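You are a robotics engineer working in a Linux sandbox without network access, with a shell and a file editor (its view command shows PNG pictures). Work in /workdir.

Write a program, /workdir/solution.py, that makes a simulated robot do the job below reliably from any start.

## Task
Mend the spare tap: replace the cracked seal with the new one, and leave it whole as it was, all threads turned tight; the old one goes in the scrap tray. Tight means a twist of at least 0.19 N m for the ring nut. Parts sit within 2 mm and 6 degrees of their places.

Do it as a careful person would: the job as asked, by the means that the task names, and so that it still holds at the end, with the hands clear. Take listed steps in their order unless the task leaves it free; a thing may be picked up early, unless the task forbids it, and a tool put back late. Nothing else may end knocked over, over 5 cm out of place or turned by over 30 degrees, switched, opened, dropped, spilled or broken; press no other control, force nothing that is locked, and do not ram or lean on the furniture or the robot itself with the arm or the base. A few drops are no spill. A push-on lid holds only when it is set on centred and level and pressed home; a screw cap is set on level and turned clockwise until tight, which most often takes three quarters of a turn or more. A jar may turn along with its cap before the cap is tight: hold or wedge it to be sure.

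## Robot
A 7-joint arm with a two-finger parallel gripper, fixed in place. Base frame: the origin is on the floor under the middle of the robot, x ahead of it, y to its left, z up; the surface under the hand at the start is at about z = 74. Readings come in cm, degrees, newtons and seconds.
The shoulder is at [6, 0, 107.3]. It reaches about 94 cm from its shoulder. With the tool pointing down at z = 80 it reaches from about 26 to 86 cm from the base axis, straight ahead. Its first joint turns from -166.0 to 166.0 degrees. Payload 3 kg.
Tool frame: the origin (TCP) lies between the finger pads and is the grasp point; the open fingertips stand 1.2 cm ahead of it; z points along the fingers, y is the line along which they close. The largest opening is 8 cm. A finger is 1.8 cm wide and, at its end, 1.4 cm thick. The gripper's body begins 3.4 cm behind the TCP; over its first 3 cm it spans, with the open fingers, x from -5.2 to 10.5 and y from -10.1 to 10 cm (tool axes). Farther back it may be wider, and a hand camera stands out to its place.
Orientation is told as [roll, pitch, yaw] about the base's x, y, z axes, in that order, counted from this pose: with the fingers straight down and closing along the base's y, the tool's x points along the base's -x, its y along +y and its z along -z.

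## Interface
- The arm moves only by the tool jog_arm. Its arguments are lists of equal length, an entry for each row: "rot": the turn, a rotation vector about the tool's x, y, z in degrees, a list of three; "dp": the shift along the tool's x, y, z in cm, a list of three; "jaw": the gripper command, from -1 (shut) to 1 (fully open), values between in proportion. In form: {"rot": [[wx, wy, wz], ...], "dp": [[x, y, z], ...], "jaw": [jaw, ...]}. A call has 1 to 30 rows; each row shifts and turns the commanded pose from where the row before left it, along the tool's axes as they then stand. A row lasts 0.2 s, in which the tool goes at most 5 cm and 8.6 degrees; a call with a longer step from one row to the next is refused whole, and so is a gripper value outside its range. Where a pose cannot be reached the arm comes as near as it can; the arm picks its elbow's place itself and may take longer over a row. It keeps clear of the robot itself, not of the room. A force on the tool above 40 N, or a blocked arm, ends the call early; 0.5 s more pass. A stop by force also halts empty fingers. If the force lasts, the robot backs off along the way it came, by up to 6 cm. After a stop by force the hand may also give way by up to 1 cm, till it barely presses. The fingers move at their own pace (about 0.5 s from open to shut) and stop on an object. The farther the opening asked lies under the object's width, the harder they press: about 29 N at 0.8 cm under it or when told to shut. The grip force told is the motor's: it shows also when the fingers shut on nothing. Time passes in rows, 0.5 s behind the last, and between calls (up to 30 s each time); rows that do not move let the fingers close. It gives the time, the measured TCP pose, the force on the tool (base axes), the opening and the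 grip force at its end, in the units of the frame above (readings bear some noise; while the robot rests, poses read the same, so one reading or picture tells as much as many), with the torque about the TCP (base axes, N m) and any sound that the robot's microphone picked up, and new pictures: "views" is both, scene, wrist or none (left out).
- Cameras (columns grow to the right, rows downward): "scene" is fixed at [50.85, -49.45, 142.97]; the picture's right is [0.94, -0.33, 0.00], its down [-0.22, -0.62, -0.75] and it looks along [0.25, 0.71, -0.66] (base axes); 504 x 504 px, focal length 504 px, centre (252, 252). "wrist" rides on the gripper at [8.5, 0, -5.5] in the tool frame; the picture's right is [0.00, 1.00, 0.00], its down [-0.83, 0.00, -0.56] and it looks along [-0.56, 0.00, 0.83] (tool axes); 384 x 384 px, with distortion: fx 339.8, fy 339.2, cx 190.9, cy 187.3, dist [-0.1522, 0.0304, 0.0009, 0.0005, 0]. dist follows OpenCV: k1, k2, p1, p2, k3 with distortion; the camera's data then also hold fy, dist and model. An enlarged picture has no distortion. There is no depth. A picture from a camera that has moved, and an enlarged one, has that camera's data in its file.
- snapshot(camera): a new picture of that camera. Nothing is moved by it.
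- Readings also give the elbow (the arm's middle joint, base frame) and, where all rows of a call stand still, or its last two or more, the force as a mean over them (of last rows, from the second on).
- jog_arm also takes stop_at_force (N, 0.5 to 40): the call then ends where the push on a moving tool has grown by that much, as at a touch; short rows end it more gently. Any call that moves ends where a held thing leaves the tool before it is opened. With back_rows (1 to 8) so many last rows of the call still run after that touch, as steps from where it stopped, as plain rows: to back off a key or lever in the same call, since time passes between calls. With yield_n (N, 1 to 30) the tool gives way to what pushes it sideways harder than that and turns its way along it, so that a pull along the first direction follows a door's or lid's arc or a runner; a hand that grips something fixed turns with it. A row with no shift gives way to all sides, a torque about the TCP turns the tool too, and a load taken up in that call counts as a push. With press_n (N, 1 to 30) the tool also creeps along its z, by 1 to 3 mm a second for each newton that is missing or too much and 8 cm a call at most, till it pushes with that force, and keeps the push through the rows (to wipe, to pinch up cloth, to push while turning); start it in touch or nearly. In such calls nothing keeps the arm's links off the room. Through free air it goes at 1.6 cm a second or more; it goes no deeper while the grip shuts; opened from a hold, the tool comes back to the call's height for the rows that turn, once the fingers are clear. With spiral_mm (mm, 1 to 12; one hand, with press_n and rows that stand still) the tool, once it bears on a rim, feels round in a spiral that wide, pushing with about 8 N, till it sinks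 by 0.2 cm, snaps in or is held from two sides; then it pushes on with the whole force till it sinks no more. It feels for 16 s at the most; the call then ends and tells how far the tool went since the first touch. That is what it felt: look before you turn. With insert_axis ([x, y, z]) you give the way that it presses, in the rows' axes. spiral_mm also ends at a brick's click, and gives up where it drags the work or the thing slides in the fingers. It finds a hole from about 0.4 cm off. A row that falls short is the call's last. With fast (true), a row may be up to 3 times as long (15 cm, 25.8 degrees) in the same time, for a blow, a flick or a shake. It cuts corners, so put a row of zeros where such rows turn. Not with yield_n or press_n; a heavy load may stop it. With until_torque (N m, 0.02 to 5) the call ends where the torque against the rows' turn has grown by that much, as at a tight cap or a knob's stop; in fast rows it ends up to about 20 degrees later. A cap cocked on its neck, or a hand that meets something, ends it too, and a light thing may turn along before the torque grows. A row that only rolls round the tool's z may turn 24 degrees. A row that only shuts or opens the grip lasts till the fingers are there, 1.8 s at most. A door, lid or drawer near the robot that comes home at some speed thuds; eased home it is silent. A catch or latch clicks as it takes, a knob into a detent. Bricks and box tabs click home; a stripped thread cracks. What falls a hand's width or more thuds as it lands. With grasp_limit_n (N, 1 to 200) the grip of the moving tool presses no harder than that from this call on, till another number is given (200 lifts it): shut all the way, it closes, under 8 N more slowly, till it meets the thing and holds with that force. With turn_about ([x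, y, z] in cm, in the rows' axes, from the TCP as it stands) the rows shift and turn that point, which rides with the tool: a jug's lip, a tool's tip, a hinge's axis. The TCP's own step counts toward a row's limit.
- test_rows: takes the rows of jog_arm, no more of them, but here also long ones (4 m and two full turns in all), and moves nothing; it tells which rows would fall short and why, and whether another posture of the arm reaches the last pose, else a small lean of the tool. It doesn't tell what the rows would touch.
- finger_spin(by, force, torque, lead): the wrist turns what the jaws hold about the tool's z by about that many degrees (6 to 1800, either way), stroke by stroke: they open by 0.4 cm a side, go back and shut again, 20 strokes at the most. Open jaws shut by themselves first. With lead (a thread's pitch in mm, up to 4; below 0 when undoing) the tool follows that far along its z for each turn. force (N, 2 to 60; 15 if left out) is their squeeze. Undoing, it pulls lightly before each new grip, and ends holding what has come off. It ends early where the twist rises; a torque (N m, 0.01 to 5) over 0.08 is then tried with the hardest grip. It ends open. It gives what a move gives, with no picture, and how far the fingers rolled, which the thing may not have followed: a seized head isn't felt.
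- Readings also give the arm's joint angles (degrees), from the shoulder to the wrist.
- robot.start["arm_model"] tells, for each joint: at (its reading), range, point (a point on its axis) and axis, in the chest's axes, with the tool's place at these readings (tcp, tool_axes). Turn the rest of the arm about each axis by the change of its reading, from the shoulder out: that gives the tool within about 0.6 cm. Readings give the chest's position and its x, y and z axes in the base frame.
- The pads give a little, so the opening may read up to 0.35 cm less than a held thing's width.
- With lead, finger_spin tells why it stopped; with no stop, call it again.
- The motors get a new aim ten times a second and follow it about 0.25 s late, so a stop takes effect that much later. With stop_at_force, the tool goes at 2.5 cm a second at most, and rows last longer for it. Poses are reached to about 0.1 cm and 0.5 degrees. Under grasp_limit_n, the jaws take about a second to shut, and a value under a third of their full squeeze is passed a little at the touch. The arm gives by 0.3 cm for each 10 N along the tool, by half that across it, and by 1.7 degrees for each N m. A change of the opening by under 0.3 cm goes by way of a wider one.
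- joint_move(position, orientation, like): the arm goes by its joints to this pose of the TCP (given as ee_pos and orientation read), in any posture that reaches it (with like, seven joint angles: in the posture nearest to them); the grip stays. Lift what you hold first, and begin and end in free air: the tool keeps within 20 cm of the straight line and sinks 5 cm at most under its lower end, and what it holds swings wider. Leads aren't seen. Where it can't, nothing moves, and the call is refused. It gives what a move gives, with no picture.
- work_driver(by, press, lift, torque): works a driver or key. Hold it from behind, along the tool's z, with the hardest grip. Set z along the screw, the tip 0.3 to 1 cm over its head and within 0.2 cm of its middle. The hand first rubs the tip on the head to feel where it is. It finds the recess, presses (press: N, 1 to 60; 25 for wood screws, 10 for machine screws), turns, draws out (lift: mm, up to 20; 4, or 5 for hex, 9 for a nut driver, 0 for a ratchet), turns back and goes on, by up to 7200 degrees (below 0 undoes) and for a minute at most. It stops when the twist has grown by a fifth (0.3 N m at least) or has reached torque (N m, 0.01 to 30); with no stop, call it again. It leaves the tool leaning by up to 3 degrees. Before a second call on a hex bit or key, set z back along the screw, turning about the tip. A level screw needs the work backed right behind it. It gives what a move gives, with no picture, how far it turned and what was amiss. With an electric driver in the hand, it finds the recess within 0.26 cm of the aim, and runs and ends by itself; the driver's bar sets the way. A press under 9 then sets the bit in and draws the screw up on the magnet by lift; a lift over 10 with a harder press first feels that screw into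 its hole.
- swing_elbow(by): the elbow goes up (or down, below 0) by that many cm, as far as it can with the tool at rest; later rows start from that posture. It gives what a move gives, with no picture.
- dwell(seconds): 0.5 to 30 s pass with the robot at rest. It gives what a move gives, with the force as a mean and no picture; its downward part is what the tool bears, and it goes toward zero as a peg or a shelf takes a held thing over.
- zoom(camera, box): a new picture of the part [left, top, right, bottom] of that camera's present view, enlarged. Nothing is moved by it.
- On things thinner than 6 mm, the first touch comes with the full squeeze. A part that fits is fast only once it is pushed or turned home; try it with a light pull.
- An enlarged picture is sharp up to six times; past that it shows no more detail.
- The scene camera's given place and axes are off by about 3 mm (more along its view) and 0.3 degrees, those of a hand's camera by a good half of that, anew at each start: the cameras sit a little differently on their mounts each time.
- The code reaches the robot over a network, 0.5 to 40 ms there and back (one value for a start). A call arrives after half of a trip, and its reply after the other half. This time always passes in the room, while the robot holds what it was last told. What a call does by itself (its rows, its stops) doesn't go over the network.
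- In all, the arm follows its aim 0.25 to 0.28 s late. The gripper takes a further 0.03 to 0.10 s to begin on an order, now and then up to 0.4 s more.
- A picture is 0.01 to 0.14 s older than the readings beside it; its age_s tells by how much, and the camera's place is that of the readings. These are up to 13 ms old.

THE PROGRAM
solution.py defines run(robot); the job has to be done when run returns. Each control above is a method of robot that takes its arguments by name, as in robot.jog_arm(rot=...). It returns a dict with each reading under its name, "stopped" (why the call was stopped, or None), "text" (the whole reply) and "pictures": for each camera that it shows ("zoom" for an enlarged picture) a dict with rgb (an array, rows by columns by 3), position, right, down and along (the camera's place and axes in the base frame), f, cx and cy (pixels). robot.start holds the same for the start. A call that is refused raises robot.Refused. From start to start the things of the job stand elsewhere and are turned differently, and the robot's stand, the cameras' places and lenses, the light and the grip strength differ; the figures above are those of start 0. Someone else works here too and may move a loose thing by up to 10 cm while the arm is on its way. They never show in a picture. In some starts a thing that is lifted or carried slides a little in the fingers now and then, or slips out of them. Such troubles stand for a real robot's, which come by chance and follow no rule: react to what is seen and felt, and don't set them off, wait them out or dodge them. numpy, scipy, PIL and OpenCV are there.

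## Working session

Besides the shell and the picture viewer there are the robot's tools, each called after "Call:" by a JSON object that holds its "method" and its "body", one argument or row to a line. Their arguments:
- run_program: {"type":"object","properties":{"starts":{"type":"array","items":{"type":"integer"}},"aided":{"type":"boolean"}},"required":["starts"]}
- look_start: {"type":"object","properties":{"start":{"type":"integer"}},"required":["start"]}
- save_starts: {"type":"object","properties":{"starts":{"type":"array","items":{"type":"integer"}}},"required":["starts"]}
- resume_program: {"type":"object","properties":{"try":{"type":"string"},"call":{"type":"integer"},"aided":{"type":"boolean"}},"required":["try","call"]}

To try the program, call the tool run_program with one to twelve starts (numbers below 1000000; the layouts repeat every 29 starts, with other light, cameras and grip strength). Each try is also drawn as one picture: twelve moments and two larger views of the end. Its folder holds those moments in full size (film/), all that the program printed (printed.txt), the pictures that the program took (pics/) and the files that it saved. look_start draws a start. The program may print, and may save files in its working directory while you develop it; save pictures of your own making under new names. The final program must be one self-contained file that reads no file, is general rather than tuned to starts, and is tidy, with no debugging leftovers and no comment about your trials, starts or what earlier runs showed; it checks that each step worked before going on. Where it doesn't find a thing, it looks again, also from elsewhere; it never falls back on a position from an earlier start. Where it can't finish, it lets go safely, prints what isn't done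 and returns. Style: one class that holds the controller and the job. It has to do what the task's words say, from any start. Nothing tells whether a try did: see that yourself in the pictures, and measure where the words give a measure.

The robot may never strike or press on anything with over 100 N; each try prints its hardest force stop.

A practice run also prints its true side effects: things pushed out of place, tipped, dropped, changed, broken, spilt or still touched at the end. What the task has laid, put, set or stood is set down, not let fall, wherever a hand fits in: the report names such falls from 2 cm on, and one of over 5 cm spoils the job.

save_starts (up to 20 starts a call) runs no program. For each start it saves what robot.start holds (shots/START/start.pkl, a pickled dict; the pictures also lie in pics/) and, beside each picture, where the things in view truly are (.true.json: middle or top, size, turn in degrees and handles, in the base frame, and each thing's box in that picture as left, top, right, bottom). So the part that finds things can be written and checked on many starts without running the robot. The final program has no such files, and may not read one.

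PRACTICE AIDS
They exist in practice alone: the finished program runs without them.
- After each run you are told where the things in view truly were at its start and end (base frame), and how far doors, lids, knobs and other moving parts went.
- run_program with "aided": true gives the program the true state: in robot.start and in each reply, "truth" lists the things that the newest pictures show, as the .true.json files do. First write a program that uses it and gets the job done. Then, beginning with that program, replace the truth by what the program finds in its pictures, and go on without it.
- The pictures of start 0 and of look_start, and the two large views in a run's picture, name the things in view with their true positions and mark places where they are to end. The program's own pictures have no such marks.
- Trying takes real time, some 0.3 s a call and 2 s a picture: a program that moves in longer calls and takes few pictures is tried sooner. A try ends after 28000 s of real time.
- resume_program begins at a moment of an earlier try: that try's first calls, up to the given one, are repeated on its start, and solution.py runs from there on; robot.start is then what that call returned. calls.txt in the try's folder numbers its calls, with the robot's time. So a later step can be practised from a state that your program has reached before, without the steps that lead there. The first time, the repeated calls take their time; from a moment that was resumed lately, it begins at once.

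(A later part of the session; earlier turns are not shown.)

```bash
cd /workdir && sed -n 1,420p src/e_class.py
```

```text
# ---------------------------------------------------------------- the robot at work

class TapMender:
    """Drives the arm and does the job. A step that goes wrong raises RuntimeError; the hand is
    then emptied safely and the step begins again by looking where things are."""

    def __init__(self, robot):
        self.robot = robot
        model, chest = robot.start['arm_model'], np.array(robot.start['chest position'])
        self.home = np.radians(model['at'])
        self.limits = np.radians(model['range'])
        self.joint_points = np.array(model['point']) + chest
        self.joint_axes = np.array(model['axis']) / np.linalg.norm(model['axis'], axis=1, keepdims=True)
        self.home_tool = np.array(model['tcp']) + chest, Rotation.from_matrix(np.transpose(model['tool_axes'])).as_matrix()
        self.shoulder = self.joint_points[0]

        self.table = TABLE_GUESS
        self.mount = np.zeros(6)        # the hand camera's shift and turn from its given place
        self.offsets = []               # the TCP as the camera's place gives it, less the TCP as read
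        self.offset = np.zeros(3)
        self.jaw = 1.0
        self.poses = {}                 # where the things were last seen or put
        self.lost = set()               # the parts that are not where they were
        self.dressed = True             # whether the glide ring is known to lie squarely on the spout
        self.held = None                # the name of the thing in the hand
        self.grip = None                # the opening that it is held at
        self.in_hand = None             # its pose in the tool frame
        self.bare = None                # map cells seen as bare table
        self.kept_free = []             # tool poses that nothing may be parked in the way of
        self.strange = None             # heights of the things that are not of this job
        self.litter = []                # places where a hunt saw something lying
        self.read(robot.start)

    # ---- arm model

    def forward(self, joints):
        """The tool's pose, and a point on each joint's axis and its direction."""
        spin, shift, points, axes = LEVEL, np.zeros(3), [], []
        turns = Rotation.from_rotvec(self.joint_axes * (joints - self.home)[:, None]).as_matrix()
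        for point, axis, step in zip(self.joint_points, self.joint_axes, turns):
            points.append(spin @ point + shift)
            axes.append(spin @ axis)
            shift, spin = shift + spin @ (point - step @ point), spin @ step
        return spin @ self.home_tool[0] + shift, spin @ self.home_tool[1], np.array(points), np.array(axes)

    def solve(self, p, R, seed):
        """(strain, joints) for a tool pose, starting from the seed posture; strain is infinite if there is none."""
        joints, middle, half = np.array(seed), self.limits.mean(axis=1), np.ptp(self.limits, axis=1) / 2
        for count in range(60):
            tcp, axes, points, directions = self.forward(joints)
            error = np.r_[(p - tcp) / 30, Rotation.from_matrix(R @ axes.T).as_rotvec()]
            if count >= 25 and abs(error).max() < 1e-3:
                low_wrist = max(0, self.table + 11 - points[5, 2])
                return np.sum(((joints - middle) / half) ** 8) + 0.2 * joints[2] ** 2 + 0.2 * low_wrist, joints
            jacobian = np.r_[np.cross(directions, tcp - points).T / 30, directions.T]
            inverse = jacobian.T @ np.linalg.inv(jacobian @ jacobian.T + 1e-3 * np.eye(6))
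            ease = -0.4 * ((joints - middle) / half) ** 7
            ease[2] -= 0.15 * joints[2]
            step = inverse @ error + (count < 25) * (ease - inverse @ jacobian @ ease)
            joints = np.clip(joints + step * 0.4 / max(0.4, abs(step).max()), *self.limits.T)
        return np.inf, joints

    def posture(self, p, R):
        """The least strained posture for a tool pose."""
        wrists = ((0, -150), (0, -45), (0, 60), (-100, -40), (100, 30))
        seeds = [np.radians([self.bearing(p), 25, 0, 105, roll, 55, twist]) for roll, twist in wrists]
        return min((self.solve(p, R, seed) for seed in seeds), key=lambda found: found[0])

    def bearing(self, point):
        return azimuth_of(point - self.shoulder)

    # ---- motion

    def read(self, reply):
        self.reply = reply
        self.p = np.array(reply['ee_pos']) + self.offset
        self.R = turn('xyz', reply['orientation']) @ TOOL_DOWN
        self.joints = np.radians(reply['joint angles'])
        self.width = reply['width']

    def jog(self, spins, shifts, **options):
        """Runs rows, in as many calls as they need. Returns whether they all ran."""
        for first in range(0, len(spins), 30):
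            rot, dp = (np.array(rows[first:first + 30], float).tolist() for rows in (spins, shifts))
            self.read(self.robot.jog_arm(rot=rot, dp=dp, jaw=[self.jaw] * len(rot), **options))
            self.check_grip()
            if self.reply['stopped']:
                return False
        return True

    def check_grip(self):
        if self.held and self.width < self.grip - 0.7:
            name, (origin, axes) = self.held, self.held_pose()
            self.held, self.poses[name] = None, (at_height(origin, self.table), turn('z', azimuth_of(axes[:, 0])))
            self.lose(name)
            raise RuntimeError(f'the {name} left the fingers')

    def lose(self, name):
        self.lost.add(name)
        self.dressed &= name != 'spout'

    def rest(self, rows=3):
        self.jog(np.zeros((rows, 3)), np.zeros((rows, 3)))

    def line(self, p, R, step, spin=8.0, eased=True, rest=0, **options):
        """A straight move, at most step cm a row. Returns whether it ran to its end."""
        shift, rotvec = p - self.p, Rotation.from_matrix(self.R.T @ R).as_rotvec(degrees=True)
        count = max(1, int(np.ceil(max(np.linalg.norm(shift) / step, np.linalg.norm(rotvec) / spin) * (1.5 if eased else 1))))
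        done = np.linspace(0, 1, count + 1)
        if eased:
            done = done * done * (3 - 2 * done)
        axes = self.R @ Rotation.from_rotvec(np.outer(done, rotvec), degrees=True).as_matrix()
        parts = np.r_[np.diff(done), np.zeros(rest)][:, None]
        shifts = np.r_[shift @ axes[:-1], np.zeros((rest, 3))]
        return self.jog(rotvec * parts, shifts * parts, **options)

    def move(self, p, R, step=4.5, **options):
        if not self.line(p, R, step, **options):
            raise RuntimeError(f"the arm was stopped on its way ({self.reply['stopped']})")

    def settle(self, p, R, within=0.05):
        """Takes up what is left of the way to a pose; the last bit by halves, as the joints stick."""
        for _ in range(5):
            off = p - self.p
            if abs(off).max() < within and angle_between(self.R, R) < 10 * within:
                return
            self.move(p - np.clip(0.4 * off, -0.06, 0.06), R, 2.0)
        if np.linalg.norm(self.p - p) > 0.4 or angle_between(self.R, R) > 2.5:
            raise RuntimeError('the arm cannot reach its place')

    def feel(self, p, R, force, step=0.5):
        """Moves slowly and stops at a touch. Returns whether there was one."""
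        return not self.line(p, R, step, eased=False, stop_at_force=force)

    def give_way(self):
        """Shifts the tool away from whatever pushes it sideways. Returns whether something did."""
        self.rest()
        for count in range(4):
            push = at_height(self.reply['mean force'], 0)
            size = np.linalg.norm(push)
            if size < 1.5:
                return count > 0
            self.move(self.p + push * (1 / STIFFNESS + 0.015 / size), self.R, rest=3)
        return True

    def rise(self, z):
        if self.p[2] < z - 0.5:
            self.move(at_height(self.p, z), self.R, 3.0 if self.held else 4.5)

    def travel(self, p, R):
        """Takes the tool over the top of everything and straight down to a pose."""
        if np.linalg.norm((p - self.p)[:2]) > 1.5 or angle_between(self.R, R) > 10:
            top = at_height(p, max(p[2], self.table + (22.5 if self.held == 'spout' else 21.5)))
            if not (self.needs_swing(top, R) and self.swing_over(p, R)):
                self.rise(min(top[2], self.table + 22.5))
                self.move(top, R, 3.5 if self.held else 4.5)
                if not self.arrived(top, R) and not (self.held != 'spout' and self.swing_over(p, R)):
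                    raise RuntimeError('the arm cannot reach its place')
        self.move(p, R, rest=2)

    def arrived(self, p, R):
        return np.linalg.norm(self.p - p) < 1.2 and angle_between(self.R, R) < 5

    def needs_swing(self, p, R):
        """Whether to go by the joints. The spout never does: its glide ring lies loose on it."""
        if self.held in (None, 'spout'):
            return self.held is None
        return angle_between(self.R, R) > 70 or abs(self.posture(p, R)[1] - self.joints)[4] > np.radians(100)

    def swing_over(self, p, R):
        """Goes by the joints to a good posture high over p. Returns whether it could."""
        self.rise(self.table + 25)
        for height in self.table + np.array([25, 29, 33]):
            top = at_height(p, max(p[2], height))
            strain, joints = self.posture(top, R)
            if strain == np.inf:
                return False
            path = [self.forward(q)[:2] for q in np.linspace(self.joints, joints, 15)]
            if min((hand_points(8) @ axes.T + tcp)[:, 2].min() for tcp, axes in path) > self.table + DOTS_TOP + 2.5:
                break
            self.rise(height + 4)
        return self.swing(top, R, joints)

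    def swing(self, p, R, joints):
        orientation = Rotation.from_matrix(R @ TOOL_DOWN).as_euler('xyz', degrees=True)
        try:
            self.read(self.robot.joint_move(position=(p - self.offset).tolist(), orientation=orientation.tolist(),
                                            like=np.degrees(joints).tolist()))
        except self.robot.Refused:
            return False
        self.check_grip()
        if self.reply['stopped']:
            raise RuntimeError(f"the arm was stopped on its way ({self.reply['stopped']})")
        return True

    def clear_mast(self):
        """Brings the arm to the front of the robot. If the forearm is behind the robot's own mast, it is
        stood upright to get past; the postures on that way that are refused are left out."""
        front = np.radians([min(self.bearing(self.p), 60), -25, 0, 120, 0, 80, 0])
        if self.bearing(self.p) < LEFTMOST or self.swing(*self.forward(front)[:2], front):
            return
        raised = self.joints.copy()
        raised[[3, 5]] = np.radians([50, 150])
        for goal in (raised, np.radians([30, -20, 0, 30, 0, 150, 0]), front):
            for joints in np.linspace(self.joints, goal, 4)[1:]:
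                self.swing(*self.forward(joints)[:2], joints)

    def open(self, opening=8.0):
        self.held, self.jaw = None, min(1.0, opening / 4 - 1)
        if abs(self.width - opening) > 0.15:
            self.rest(1)

    def squeeze(self, force):
        self.jaw = -1.0
        self.jog([(0, 0, 0)], [(0, 0, 0)], grasp_limit_n=force)

    # ---- looking

    def view(self, picture, on_hand=True):
        """A picture with its camera, the hand camera's mount being allowed for."""
        origin = np.array(picture['position'], float)
        axes = Rotation.from_matrix(np.transpose([picture['right'], picture['down'], picture['along']])).as_matrix()
        view = dict(rgb=picture['rgb'], origin=origin, axes=axes, dist=picture.get('dist', np.zeros(5)),
                    focal=np.array([picture['f'], picture.get('fy', picture['f'])]),
                    centre=np.array([picture['cx'], picture['cy']]))
        return self.remounted(view, self.mount) if on_hand else view

    @staticmethod
    def remounted(view, mount):
        return dict(view, origin=view['origin'] + view['axes'] @ mount[:3],
                    axes=view['axes'] @ Rotation.from_rotvec(mount[3:], degrees=True).as_matrix())

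    def hand_view(self, reply, kind):
        picture = reply['pictures'][kind]
        self.offsets.append(picture['position'] - self.R @ CAMERA - self.reply['ee_pos'])
        self.offset = np.median(self.offsets, axis=0)
        self.read(self.reply)
        return self.view(picture)

    def photo(self):
        return self.hand_view(self.robot.snapshot(camera='wrist'), 'wrist')

    def close_up(self, point, radius):
        """An enlarged picture of the hand camera round a point."""
        axes = self.R @ np.transpose([(0, 1, 0), np.cross(SIGHT, (0, 1, 0)), SIGHT])
        camera = dict(self.view(self.robot.start['pictures']['wrist']), origin=self.p + self.R @ CAMERA, axes=axes)
        size = len(camera['rgb'])
        half = int(np.clip(radius * camera['focal'][0] / np.linalg.norm(point - camera['origin']), size / 12, size / 2))
        x, y = np.clip(project(camera, point), half, size - half).astype(int).tolist()
        return self.hand_view(self.robot.zoom(camera='wrist', box=[x - half, y - half, x + half, y + half]), 'zoom')

    def look_from(self, point, distance, swing=0.0):
        """Points the hand camera steeply at a point, from that far. Whatever is not known may be a
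        wall, so the hand keeps from over it if it can."""
        walls, choices = distance_from(self.strange > 0), []
        for tilt, aside in product((-15, 0, 15, 30), (swing, -swing, swing / 2, -swing / 2)):
            R = hand(self.bearing(point) + aside, tilt)
            p = point - R @ (CAMERA + distance * SIGHT)
            p[2] = max(p[2], self.table + 25)
            gap = walls[cells(placed(hand_points(8), (p, R)))].min()
            choices.append((min(gap, 6) - tilt / 15 - (aside != swing) - 2 * (abs(aside) < abs(swing)), p, R))
        choices.sort(key=lambda choice: -choice[0])
        self.travel(*next(((p, R) for _, p, R in choices if self.posture(p, R)[0] < 1), choices[0][1:]))

    # ---- the room

    def heights(self, without=()):
        """The room map: how high things stand over the table, cell by cell."""
        heights = self.strange
        for name, pose in self.poses.items():
            if name != self.held and name not in {*without, *self.lost} and not ('body' in without and self.on_tap(name)):
                for corners in corners_of(name, pose):
                    heights = fill_hull(heights, corners, corners[:, 2].max() - self.table)
        return heights

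    def clearance(self, p, R, opening=8.0, without=()):
        """The sideways gap between the hand and the room, for one TCP place or for many."""
        skin, heights = hand_points(opening) @ R.T, self.heights(without)
        places = np.asarray(p)
        levels = np.floor(2 * (skin[:, 2] + places[..., 2].min() - self.table - 0.3)) / 2
        levels = np.clip(np.where(levels > 4, levels // 2 * 2, levels), 0, 40)
        gaps = [distance_from(heights > level)[cells(places[..., None, :] + skin[levels == level])].min(axis=-1)
                for level in np.unique(levels)]
        return np.min(gaps, axis=0)

    def map_room(self, views):
        """Marks all that was never seen as bare table, and is no thing of the job, as tall."""
        bare = np.max([to_map(view, table_mask(view), self.table) for view in views], axis=0) > 0.5
        self.strange = 0 * self.strange
        known = distance_from(self.heights() > 0) < 2.0
        labels = cv2.connectedComponents((bare | known).astype(np.uint8), connectivity=4)[1]
        top = labels == labels[cells(self.poses['body'][0])]
        places = np.stack(np.meshgrid(GRID, GRID, indexing='ij'), axis=-1)
        stand = circle(30, 0)[:, 0]
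        air = (fill_hull(self.strange, np.r_[places[top], stand[:, :2]], 1) > 0) \
            & (distance_from(fill_hull(self.strange, places[top], 1) > 0) > -1.5)
        unknown = cv2.morphologyEx((~top & ~air).astype(np.uint8), cv2.MORPH_OPEN, np.ones((5, 5))) > 0
        self.bare = (top | ~air) & ~unknown
        self.strange = unknown * (11 - 1.2 * distance_from(unknown))

    def roomiest(self, choices, opening, without):
        """Of some (cost, TCP, axes), the reachable tool pose with the most room for the hand."""
        merits = [min(self.clearance(p, R, opening, without), 4) - cost for cost, p, R in choices]
        best, most = None, -np.inf
        for index in np.argsort(merits)[::-1]:
            if merits[index] <= most:
                break
            _, p, R = choices[index]
            merit = merits[index] - 2 * max(self.posture(p + lift * UP, R)[0] for lift in (0, 14))
            if merit > most:
                best, most = (p, R), merit
        if best is None:
            raise RuntimeError('the arm cannot reach its place')
        return best

    def slanted_grips(self, centre, tilt, reach, swings=range(-165, 181, 15)):
        """Choices of a slanted hand with its TCP at reach (along the fingers' bearing, up) from centre."""
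        bearing = self.bearing(centre)
        return [(abs(wrap(swing + 50)) / 100, centre + reach[0] * heading(bearing + swing) + reach[1] * UP,
                 side_hand(bearing + swing, tilt)) for swing in swings]

    def shaft_grip(self):
        """The nearly level hand that holds a seal in its seat."""
        choices = self.slanted_grips(self.seat('old seal')[0], 70, (-0.47, 0.87), range(-90, 91, 15))
        return self.roomiest(choices, 8, ('body',))

    def tray_grip(self):
        """The hand that lowers a seal, taken from its seat, into the tray."""
        return self.roomiest(self.slanted_grips(self.poses['tray'][0], 35, (-0.3, 2.9)), 6.3, ('tray',))

    def table_grip(self, name):
        """The tool pose that takes a part where it lies."""
        origin, axes = self.poses[name]
        grasp = np.array(PARTS[name]['grasp'], float)
        if name in ('lever', 'spout'):
            return origin + axes @ grasp, axes @ (hand(180) if name == 'lever' else hand(0, -16))
        if 'seal' in name:
            choices = self.slanted_grips(origin, 45, grasp[::2])
        else:
            choices = [(abs(swing - 45) / 150, origin + grasp, hand(self.bearing(origin) + swing))
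                       for swing in range(-45, 136, 15)]
        return self.roomiest(choices, self.opening(name), (name,))

    @staticmethod
    def opening(name):
        return PARTS[name]['width'] + (3.5 if name == 'spout' else 1.9)

    def roomy_place(self, options, all_round=False):
        """Of some (cost, ground plan, tool poses) for the held part, all told from a spot on the table, the
        index of the best and a bare spot for it, out of the way of the hand's work on the seals.
        With all_round, the hand should be able to come to the spot turned any way."""
        taken = self.heights()
        openness = all_round * np.minimum(distance_from(taken > 5), 14)
        for spot in self.litter:
            taken = fill_hull(taken, spot + circle(4, 0)[:, 0], 1)
        for p, R in self.kept_free:
            skin = hand_points(8) @ R.T + p
            taken = fill_hull(taken, skin[skin[:, 2] < self.table + BOXES[self.held][-1][3] + 2], 1)
        free = distance_from((taken > 0) | ~self.bare)
        offsets = np.array([(x, y, 0) for x in range(-44, 45, 2) for y in range(-44, 45, 2)])
        spots, choices = self.poses['body'][0] + offsets, []
        reach = np.linalg.norm((spots - self.shoulder)[:, :2], axis=1)
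        remote = np.linalg.norm(offsets, axis=1) / 15 + np.maximum(abs(reach - 57) - 11, 0) / 4
        for option, (cost, plan, tools) in enumerate(options):
            room = free[cells(spots[:, None] + plan)].min(axis=1)
            gap = np.min([self.clearance(spots + p, R) for p, R in tools], axis=0)
            merit = np.minimum(room, 4) + np.minimum(gap, 4) + openness[cells(spots)] - remote - cost
            for index in np.argsort(-merit)[:4]:
                strain = max(self.solve(spots[index] + p, R, self.joints)[0] for p, R in tools)
                if room[index] > 1 and strain < np.inf:
                    choices.append((merit[index] - 2 * strain, option, spots[index]))
        if not choices:
            raise RuntimeError(f'there is no room to lay the {self.held} down')
        return max(choices, key=lambda choice: choice[0])[1:]

    def parking_place(self):
        """A pose on the table for the held part. A seal in a nearly level hand is set on its edge."""
        slant = np.degrees(np.arccos(-self.in_hand[1][2, 2]))
        attitude, swings = turn('y', 45 - slant) if slant > 50 else LEVEL, range(-60, 61, 20)
        azimuth = azimuth_of(self.held_pose()[1][:, 0])
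        poses = [(depth_of(self.held, attitude) * UP, turn('z', azimuth + swing) @ attitude) for swing in swings]
        option, spot = self.roomy_place([(abs(swing) / 80, placed(footprint(self.held), pose), [self.tool_for(pose)])
                                         for swing, pose in zip(swings, poses)], self.held == 'spout' and not self.dressed)
        return spot + poses[option][0], poses[option][1]

    # ---- finding things

    def seat(self, name):
        origin, axes = self.poses['body']
        return origin + PARTS[name]['seat'] * UP, axes

    def on_tap(self, name):
        return name not in self.lost and np.linalg.norm((self.poses[name][0] - self.poses['body'][0])[:2]) < 1.5

    def held_pose(self):
        return self.p + self.R @ self.in_hand[0], self.R @ self.in_hand[1]

    def tool_for(self, pose):
        """The tool pose that brings the held part to a pose."""
        R = pose[1] @ self.in_hand[1].T
        return pose[0] - R @ self.in_hand[0], R

    def spot(self, views):
        """The tray's likeliest pose and the tap's likeliest poses, roughly, from wide views."""
        bare = dark = red = np.zeros((len(GRID), len(GRID)))
        for view in views:
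            table, colour = table_mask(view), log_colour(view, 1.0)
            if table.any():
                r, g, b = np.moveaxis(colour - np.median(colour[table], axis=0), 2, 0)
                grey = (g < -0.25) & (abs(r - g - 0.1) < 0.3) & (abs(b - g - 0.15) < 0.3)
                bare = np.maximum(bare, to_map(view, table, self.table))
                dark = np.maximum(dark, to_map(view, grey, self.table + PLATE_TOP))
                red = np.maximum(red, to_map(view, (r - g > 0.6) & (g - b < 0.25), self.table + 1.5))
        tray = best_rectangles(red * (1 - bare), bare, 13, 11, 1)[0]
        plates = best_rectangles(dark * (1 - bare), bare, 12, 16, 4)
        plates.sort(key=lambda plate: max(0, np.linalg.norm(plate[0] - tray[0]) - 28) / 40 * (tray[2] > 0.2) - plate[2])
        poses = [(at_height(centre, self.table), turn('z', angle)) for centre, angle, _ in [tray] + plates]
        return poses[0] if tray[2] > 0.2 else None, poses[1:]

    def overview(self, bearings):
```

```bash
cd /workdir && sed -n 421,830p src/e_class.py
```

```text
        """Pictures from high up along some bearings, and one of the fixed camera."""
        views = []
        for bearing in bearings:
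            self.travel(at_height(self.shoulder + 40 * heading(min(bearing, LEFTMOST)), self.table + 50), hand(bearing))
            views.append(self.photo())
        return views + [self.view(self.robot.snapshot(camera='scene')['pictures']['scene'], on_hand=False)]

    def spot_lever(self, plates):
        """The rough pose of the lever, if it stands over one of the places that look like the tap's plate."""
        for (origin, _), swing in product(plates, (0, 50)):
            top = origin + DOTS_TOP * UP
            self.look_from(top, 24, swing)
            lever = self.lever_from_dots(self.close_up(top, 7), origin + PARTS['lever']['seat'] * UP, 5)
            if lever:
                return lever

    def find_tap(self):
        self.poses, self.strange = {}, np.zeros((len(GRID), len(GRID)), np.float32)
        first = self.photo()
        self.clear_mast()
        for sweep in ((), (-20, 15, 50, 85)):
            plate = self.spot(self.overview(sweep) + [first, self.photo()])[1][0]
            views = self.overview(self.bearing(plate[0]) + np.array([-30, -5, 19]))
            tray, plates = self.spot(views)
            lever = tray and self.spot_lever(plates[:3])
            if lever:
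                break
        else:
            raise RuntimeError('the tap and the scrap tray are not to be seen')
        self.poses = {'tray': tray, 'body': (at_height(lever[0], self.table), lever[1])}
        views.append(self.photo())
        self.calibrate()
        views.append(self.photo())
        self.poses.update({name: self.seat(name) for name in ('old seal', 'spout', 'nut', 'cover', 'lever')})
        self.track_plate(views[-1])
        self.survey = views

    def calibrate(self):
        """Finds the hand camera's mount and the height of the table from many views of the lever's dots."""
        origin, axes = self.poses['body']
        bearing, self.mount, sightings = self.bearing(origin), np.zeros(6), []
        dots = origin + np.array([(0, -DOT_GAP / 2, DOTS_TOP), (0, DOT_GAP / 2, DOTS_TOP)]) @ axes.T
        for swing, outward, sideways, place in CALIBRATION_VIEWS:
            R = turn('z', bearing) @ turn('xy', (sideways, -outward)) @ hand(swing)
            p = dots.mean(axis=0) - R @ place
            if self.posture(p, R)[0] > 1:
                continue
            self.move(p, R, rest=4)
            view = self.close_up(dots.mean(axis=0), 2.2)
            seen = find_dots(view, dots.mean(axis=0), 2)
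            if seen is not None:
                sightings.append((view, project(view, seen)))
        if len(sightings) < 5:
            raise RuntimeError("the lever's dots were seen too seldom")

        def misfit(x):
            errors = [x[6:] / (0.2, 0.2, 0.5, 0.2, 0.2, 0.2), [(np.linalg.norm(x[:3] - x[3:6]) - DOT_GAP) / 0.01]]
            for view, pixels in sightings:
                off = project(self.remounted(view, x[6:]), x[:6].reshape(2, 3)) - pixels
                errors.append(off.ravel() * np.linalg.norm(x[:3] - view['origin']) / view['focal'][0] / 0.015)
            return np.concatenate(errors)

        fit = least_squares(misfit, np.r_[dots.ravel(), self.mount], loss='soft_l1', f_scale=2)
        if np.percentile(abs(fit.fun), 80) > 3:
            raise RuntimeError('the views of the lever do not agree')
        red, blue, self.mount = np.split(fit.x, [3, 6])
        self.table = (red[2] + blue[2]) / 2 - DOTS_TOP
        axes = turn('z', azimuth_of(blue - red) - 90)
        self.poses['body'] = at_height((red + blue) / 2 - LEVER_TOP * np.radians(LEVER_SAG) * axes[:, 0], self.table), axes

    def plan_room(self):
        """Finds the new seal, maps the room and keeps the places of the seals' moves free."""
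        tap, tray = self.poses['body'][0], self.poses['tray'][0]
        views = self.survey[:3]
        for centre, swing in ((tray, 20), (tap, -30), (2 * tray - tap, 20), (None, 0)):
            pose = next(filter(None, map(self.spot_new_seal, views)), None)
            if pose:
                break
            if centre is None:
                raise RuntimeError('the new seal is not to be seen')
            self.look_from(centre, 48, swing)
            views = [self.photo()]
            self.survey += views
        self.poses['new seal'] = pose
        self.map_room(self.survey)
        self.kept_free = [self.shaft_grip(), self.tray_grip(), self.table_grip('new seal')]

    def spot_new_seal(self, view):
        """The rough pose of the blue ring on the table, in a wide view; or None."""
        table = table_mask(view)
        for pose in search_outline([view], RING[::3], (self.poses['body'][0], LEVEL), LEVEL, (46, 46, 0, 0, 0, 0), (0.46,) * 6, 6):
            pose = search_outline([view], RING, pose, LEVEL, (0.5, 0.5, 0, 0, 0, 0), (0.1,) * 6)[0]
            lying = sample(table, project(view, pose[0] + circle(5, 0)[:, 0])).mean() > 0.3
            if lying and right_colour('new seal', view, face_of('new seal', pose)) > 0.35:
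                return pose

    def track_plate(self, view):
        """Follows the tap if it has been pushed or turned. Returns whether its plate was seen."""
        old = self.poses['body']
        for reach, step, least in ((0.6, 0.15, 0.4), (12, 0.4, 0.55)):
            pose = search_outline([view], PLATE, old, LEVEL, (reach, reach, 0, 0, 0, 4 + 2 * reach), (step, step, 0, 0, 0, 2))[0]
            pose, share = fit_outline([view], unhidden(PLATE, view, pose, pose[0]), pose, LEVEL, (0.3, 0.3, 0, 0, 0, 2))
            if share > least:
                self.shift_tap((pose[0] if np.linalg.norm(pose[0] - old[0]) > 0.5 else old[0], pose[1]))
                return True
        return False

    def shift_tap(self, pose):
        origin, axes = self.poses['body']
        spin = turn('z', azimuth_of(pose[1][:, 0]) - azimuth_of(axes[:, 0]))
        for name in [name for name in self.poses if self.on_tap(name)]:
            self.poses[name] = pose[0] + self.poses[name][0] - origin, spin @ self.poses[name][1]

    def inspect_tap(self, azimuth=None):
        """Hovers over the tap, measures where it stands and returns a close picture of it."""
        for attempt in range(3):
            origin = self.poses['body'][0]
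            R = hand(self.bearing(origin) + 45 - 50 * attempt if azimuth is None or attempt else azimuth)
            self.travel(origin + 23 * UP, R)
            if not self.track_plate(self.photo()):
                self.look_from(origin, 42, 30 * attempt)
                self.track_plate(self.photo())
            elif np.linalg.norm(self.poses['body'][0] - origin) < 2:
                body = self.poses['body']
                view = self.close_up(body[0] + (DOTS_TOP if self.on_tap('lever') else 12.5) * UP, 4.5)
                if not self.on_tap('lever'):
                    pose = search_outline([view], CORE, body, LEVEL, (0.6, 0.6, 0, 0, 0, 0), (0.05,) * 6)[0]
                    pose, share = fit_outline([view], STEM, pose, LEVEL, (0.2, 0.2, 0, 0, 0, 0))
                    if share > 0.6:
                        self.shift_tap(pose)
                return view
        raise RuntimeError('the tap is not to be seen')

    @staticmethod
    def lever_from_dots(view, origin, reach):
        """The pose of the lever, if its dots are seen, standing within reach of origin at its height."""
        dots = find_dots(view, origin + LEVER_TOP * UP, reach)
        if dots is not None:
            return at_height(dots.mean(axis=0), origin[2]), turn('z', azimuth_of(dots[1] - dots[0]) - 90)

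    def recognise(self, name, view, pose, reach=1.5):
        """The pose of an upright part within reach of pose, at its height; or None."""
        if name == 'lever':
            found = self.lever_from_dots(view, pose[0], reach + 1)
            found = found and search_outline([view], LEVER, found, LEVEL, (0, 0, 0, 0, 0, 8), (0.03, 0, 0, 0, 0, 0.4))[0]
            return found and fit_outline([view], LEVER, found, LEVEL, (0.1, 0.1, 0, 0, 0, 1))[0]
        edges = PARTS[name]['edges']
        found = search_outline([view], edges, pose, LEVEL, (reach, reach, 0, 0, 0, 0), (0.1,) * 6)[0]
        found, share = fit_outline([view], edges, found, LEVEL, (0.1, 0.1, 0, 0, 0, 0))
        if share > 0.65 and right_colour(name, view, face_of(name, found)) > 0.55:
            return found

    def recognise_on_tap(self, name, view):
        """The pose of a part if it is the topmost on the tap, in or over its seat; or None."""
        tap, (origin, axes) = self.poses['body'][0], self.seat(name)
        if name == 'lever':
            found = self.recognise(name, view, (origin, axes), 0.5)
            return found and (found[0] - LEVER_TOP * np.radians(LEVER_SAG) * found[1][:, 0], found[1] @ turn('y', LEVER_SAG))
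        edges = unhidden(PARTS[name]['edges'], view, (origin, axes), tap)
        rise = 0.9 if name in ('nut', 'cover') else 0.2
        found = search_outline([view], edges, (origin + 2 / 3 * rise * UP, axes), LEVEL, (0, 0, rise, 0, 0, 0), (0.1,) * 6)[0]
        found, share = fit_outline([view], edges, found, LEVEL, (0.05, 0.05, 0.1, 0, 0, 0))
        face = placed(unhidden(circle(*PARTS[name]['face']), view, found, tap)[:, 0], found)
        if share > (0.3 if 'seal' in name else 0.52) and right_colour(name, view, face) > 0.75:
            return found

    def new_things(self, view):
        """Places in a wide view where the table was bare and is so no more, with no known thing in the way."""
        covered, skin = np.uint8(~table_mask(view, 0.0015)), hand_points(self.width)[:16]
        known = [box for name, pose in self.poses.items() if name not in self.lost for box in corners_of(name, pose, 0.8)]
        for corners in known + [placed(skin[side * skin[:, 1] > 0], (self.p, self.R)) for side in (-1, 1)]:
            cv2.fillConvexPoly(covered, cv2.convexHull(project(view, corners).astype(np.int32)), 0)
        fresh = (to_map(view, covered, self.table + 1) > 0.5) & (distance_from(~self.bare) > 1)
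        count, labels = cv2.connectedComponents(cv2.morphologyEx(np.uint8(fresh), cv2.MORPH_OPEN, np.ones((3, 3))))
        blobs = [GRID[np.argwhere(labels == label)] for label in range(1, count)]
        return [at_height(cv2.minAreaRect(np.float32(blob))[0], self.table) for blob in blobs if 6 < len(blob) * CELL ** 2 < 200]

    def examine(self, name, spot, reach, least):
        """Whether a lost part is seen lying, in any attitude, within reach of a spot."""
        views = []
        for swing in (0, 80):
            self.look_from(spot, 28, swing)
            views.append(self.close_up(spot + UP, size_of(name) / 2 + reach))
        pose = best_match(name, views, [(spot, turn('xy', rest)) for rest in RESTS.get(name, [(0, 0)])], (reach, 0), least)
        if pose:
            self.poses[name] = pose
            self.lost.discard(name)
        return bool(pose)

    def hunt(self, name):
        """Looks for a part that is not where it was: round that place, on the tap's plate and in the tray, then farther off."""
        self.lose(name)
        last, tap, tray = (at_height(self.poses[thing][0], self.table) for thing in (name, 'body', 'tray'))
        around, tried = [tap + 25 * heading(self.bearing(tap) + aside) for aside in (180, 120, 240, 60, 300)], []
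        for centre in [last] + [place for place in around if self.strange[cells(place)] < 15]:
            self.look_from(centre, 48, 20)
            self.litter = sorted(self.new_things(self.photo()), key=lambda spot: np.linalg.norm(spot - last))
            for spot in self.litter[:3]:
                if np.linalg.norm(spot[:2]) < 92 and all(np.linalg.norm(spot - other) > 3 for other in tried):
                    tried.append(spot)
                    if self.examine(name, spot, 4, 0.35):
                        self.litter = [other for other in self.litter if other is not spot]
                        return
            if centre is last and any(self.examine(name, spot, 6, 0.42) for spot in (tray + 0.4 * UP, tap + PLATE_TOP * UP)):
                return
        raise RuntimeError(f'the {name} is not to be seen')

    def aim_pipe(self, view, reach):
        """Measures which way the spout points, within reach degrees of what was thought."""
        pose = search_outline([view], PIPE, self.poses['spout'], LEVEL, (0, 0, 0, 0, 0, reach), (0.1, 0, 0, 0, 0, 1))[0]
        self.poses['spout'] = fit_outline([view], PIPE, pose, LEVEL, (0, 0, 0, 0, 0, 1))[0]

    def confirm(self, name):
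        """Whether a loose part is seen near where it should be; its pose is then brought up to date."""
        view = self.close_up(self.poses[name][0] + BOXES[name][0][3] * UP, 5)
        found = self.recognise(name, view, self.poses[name])
        if found:
            self.poses[name] = found
            if name == 'spout':
                self.aim_pipe(view, 25)
        return bool(found)

    def seen_on_tap(self, name):
        """Whether a part is the topmost on the tap; its pose is then brought up to date."""
        origin, axes = self.poses['body']
        first = azimuth_of(axes[:, 0]) + 180 if name == 'lever' else self.bearing(origin) + 45
        views = []
        for azimuth in (first, self.bearing(origin) - 20, self.bearing(origin) + 110):
            view = self.inspect_tap(azimuth)
            if 'seal' in name:
                view = self.close_up(self.seat(name)[0] + UP, 4.5)
            found = self.recognise_on_tap(name, view)
            if found:
                self.poses[name] = found
                if name == 'spout':
                    self.dressed = True
                    self.aim_pipe(self.photo(), 180)
                return True
            views.append(self.photo())
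        return self.caught_on_tap(name, views[1:])

    def caught_on_tap(self, name, views):
        """Whether a part hangs on the tap at any height, maybe askew."""
        low, (origin, axes) = PARTS[name]['seat'], self.poses['body']
        half = (PARTS[name]['entry'] + 0.6 - low) / 2
        found = best_match(name, views, [(origin + (low + half) * UP, axes)], (0 if size_of(name) > 6 else 0.9, half), 0.35)
        if found and np.linalg.norm((found[0] - origin)[:2]) < 1.5:
            self.poses[name] = found
            self.dressed &= name != 'spout'
            return True
        return False

    def locate(self, name):
        """Makes sure where a part is that was last known on the tap, or is lost."""
        if name not in self.lost and not self.on_tap(name):
            return
        near = np.linalg.norm((self.poses[name][0] - self.poses['body'][0])[:2]) < 8
        if not (near and self.seen_on_tap(name)):
            self.hunt(name)
        self.lost.discard(name)

    # ---- handling

    def come_down(self, name, p, R, without):
        """Brings the fingers straight down round a part."""
        gap = 1.5 if self.clearance(p, R, self.width, without) > 1.5 else 18
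        self.move(p + min(self.p[2] - p[2], gap + BOXES[name][0][3]) * UP, R)
        self.settle(at_height(p, self.p[2]), R, 0.15)
        if self.feel(p, R, 8) and self.p[2] > p[2] + 0.2:
            raise RuntimeError(f'the hand met something on its way down to the {name}')
        self.settle(p, R, 0.06)

    def grasp(self, name, p, R, without):
        self.open(8 if self.on_tap(name) and 'seal' in name else self.opening(name))
        self.come_down(name, p, R, without)
        self.squeeze(PARTS[name]['squeeze'])
        self.take_hold(name)

    def check_width(self, name, width):
        self.grip = self.width
        if abs(self.width - width) > 0.35:
            raise RuntimeError(f'the fingers shut to {self.width:.1f} cm instead of on the {name}')

    def take_hold(self, name):
        self.check_width(name, PARTS[name]['width'])
        origin, axes = self.poses[name]
        if name not in ('lever', 'spout', 'cover'):
            axes = turn('z', azimuth_of(self.R[:, 1]) - 90)
        self.held, self.in_hand = name, (self.R.T @ (origin - self.p) * (1, 0, 1), self.R.T @ axes)

    def measure_hold(self):
        """Sees how the held part sits in the fingers."""
        name, pose = self.held, self.held_pose()
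        edges = PARTS[name].get('held', PARTS[name]['edges'])
        view = self.photo() if name in ('lever', 'spout') else self.close_up(pose[0] + UP, 3.6)
        frame = turn('z', azimuth_of(self.R[:, 1]) - 90)
        spread, least = (0.1, 0.05, 0.3, 0.5, 2, name == 'lever'), 0.35
        if name != 'lever':
            found = search_outline([view], edges, pose, frame, (0.8, 0, 1.0, 0, 15, 0), (0.1, 0.1, 0.1, 0, 3, 0))[0]
        elif abs(search_outline([view], DOTS, pose, frame, (0, 0.08, 1, 0, 0, 0), (0.04,) * 6)[0][0][2] - pose[0][2]) < 0.18:
            found, spread, least = pose, (0.005, 0.05, 0.005, 0.3, 0.1, 1), 0.15
        else:
            origin, axes = search_outline([view], DOTS, pose, frame, (1, 0.08, 1, 0, 0, 0), (0.04,) * 6)[0]
            top, axes = search_outline([view], shifted(LEVER, -LEVER_TOP * UP), (origin + LEVER_TOP * axes[:, 2], axes), frame,
                                       (0, 0, 0, 0, 20, 6), (0.03, 0, 0, 0, 0.5, 0.5))[0]
            found = top - LEVER_TOP * axes[:, 2], axes
        found, share = fit_outline([view], edges, found, frame, spread)
        if share < least:
            raise RuntimeError(f'the {name} is not seen as it should sit in the fingers')
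        self.in_hand = self.R.T @ (found[0] - self.p), self.R.T @ found[1]

    def pick_up(self, name):
        """Takes a loose part from wherever it lies now, after setting it right if need be."""
        hunted = False
        for _ in range(10):
            if name in self.lost:
                self.hunt(name)
                hunted = True
            elif lean_of(self.poses[name][1]) > 135:
                self.turn_over(name)
            elif lean_of(self.poses[name][1]) > 45:
                self.topple(name)
            elif name == 'spout' and not self.dressed:
                self.dress_spout()
            else:
                self.reach_for(name, hunted)
            if self.held:
                return
        raise RuntimeError(f'the {name} could not be picked up')

    def approach(self, name, p, R, opening):
        """Hovers over a grip on a loose part and returns True; but if the hand has no room there,
        the part is moved aside instead."""
        if self.clearance(p, R, opening, (name,)) < 0:
            self.move_aside(name)
            return False
        self.open(opening)
        self.travel(p + (8 if self.clearance(p + 8 * UP, R) > 1.5 else 18) * UP, R)
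        return True

    def reach_for(self, name, hunted):
        """Looks at an upright part from over its grip and takes it if it is there. One just found
        by a hunt may lie too askew to be known from that one view."""
        p, R = self.table_grip(name)
        before = self.poses[name][0]
        if not self.approach(name, p, R, self.opening(name)):
            return
        if not self.confirm(name) and not hunted:
            self.lose(name)
        elif np.linalg.norm(self.poses[name][0] - before) < 1:
            p, R = self.table_grip(name) if name in ('lever', 'spout') else (p + self.poses[name][0] - before, R)
            self.grasp(name, p, R, (name,))

    def held_height(self):
        return self.held_pose()[0][2] - self.table

    def slide_to(self, height, force, step):
        """Moves the held part up or down the tap, giving way sideways. Returns whether nothing stopped it."""
        for _ in range(5):
            if not self.feel(self.p + (height - self.held_height()) * UP, self.R, force, step):
                return True
            if not self.give_way():
                break
        return False

    def lift_off(self):
        """Draws the held part straight up until it is clear of the stem."""
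        if self.held_height() < STEM_TOP + 0.5 and not any(self.slide_to(STEM_TOP + 1, 9, 0.5) for _ in range(3)):
            raise RuntimeError(f'the {self.held} sticks on the tap')

    def release(self, opening):
        """Opens the fingers and draws the hand up."""
        name, self.poses[self.held] = self.held, self.held_pose()
        self.open(opening)
        self.move(self.p + 8 * UP, self.R, 2.2, rest=1)
        return name

    def park(self):
        """Sets the held part down on a free place of the table."""
        for _ in range(3):
            spot, axes = self.parking_place()
            p, R = self.tool_for((spot, axes))
            self.travel(p + 6 * UP, R)
            doubt = 2 if self.held == 'spout' and not self.dressed else 0.8
            if doubt < 1:
                self.measure_hold()
            p, R = self.tool_for((spot, axes))
            if not self.feel(p + doubt * UP, R, 5) and self.feel(p - doubt * UP, R, 4, 0.15):
                break
            self.strange = fill_hull(self.strange, spot + circle(6, 0)[:, 0], 11)
        else:
            raise RuntimeError(f'no free place was found for the {self.held}')
        name = self.release(self.opening(self.held))
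        self.poses[name] = at_height(self.poses[name][0], self.table), turn('z', azimuth_of(axes[:, 0]))
        if doubt > 1 or not self.confirm(name):
            self.hunt(name)

    def lower_onto_tap(self, axes, depth):
        """Threads the held part over the shaft until its underside is depth over the table, or
        rests on something that near to it. Where it catches, it is tried a little to the side."""
        part = PARTS[self.held]

        def tool_at(height, aside=(0, 0)):
            return self.tool_for((self.poses['body'][0] + axes @ (*aside, height), axes))

        self.travel(*tool_at(STEM_TOP + 2))
        self.measure_hold()
        self.settle(*tool_at(STEM_TOP + 0.8), 0.1)
        if part['entry'] < STEM_TOP and self.feel(*tool_at(part['entry'] + 0.6), 6, 0.4):
            raise RuntimeError(f'the {self.held} met the top of the tap')
```

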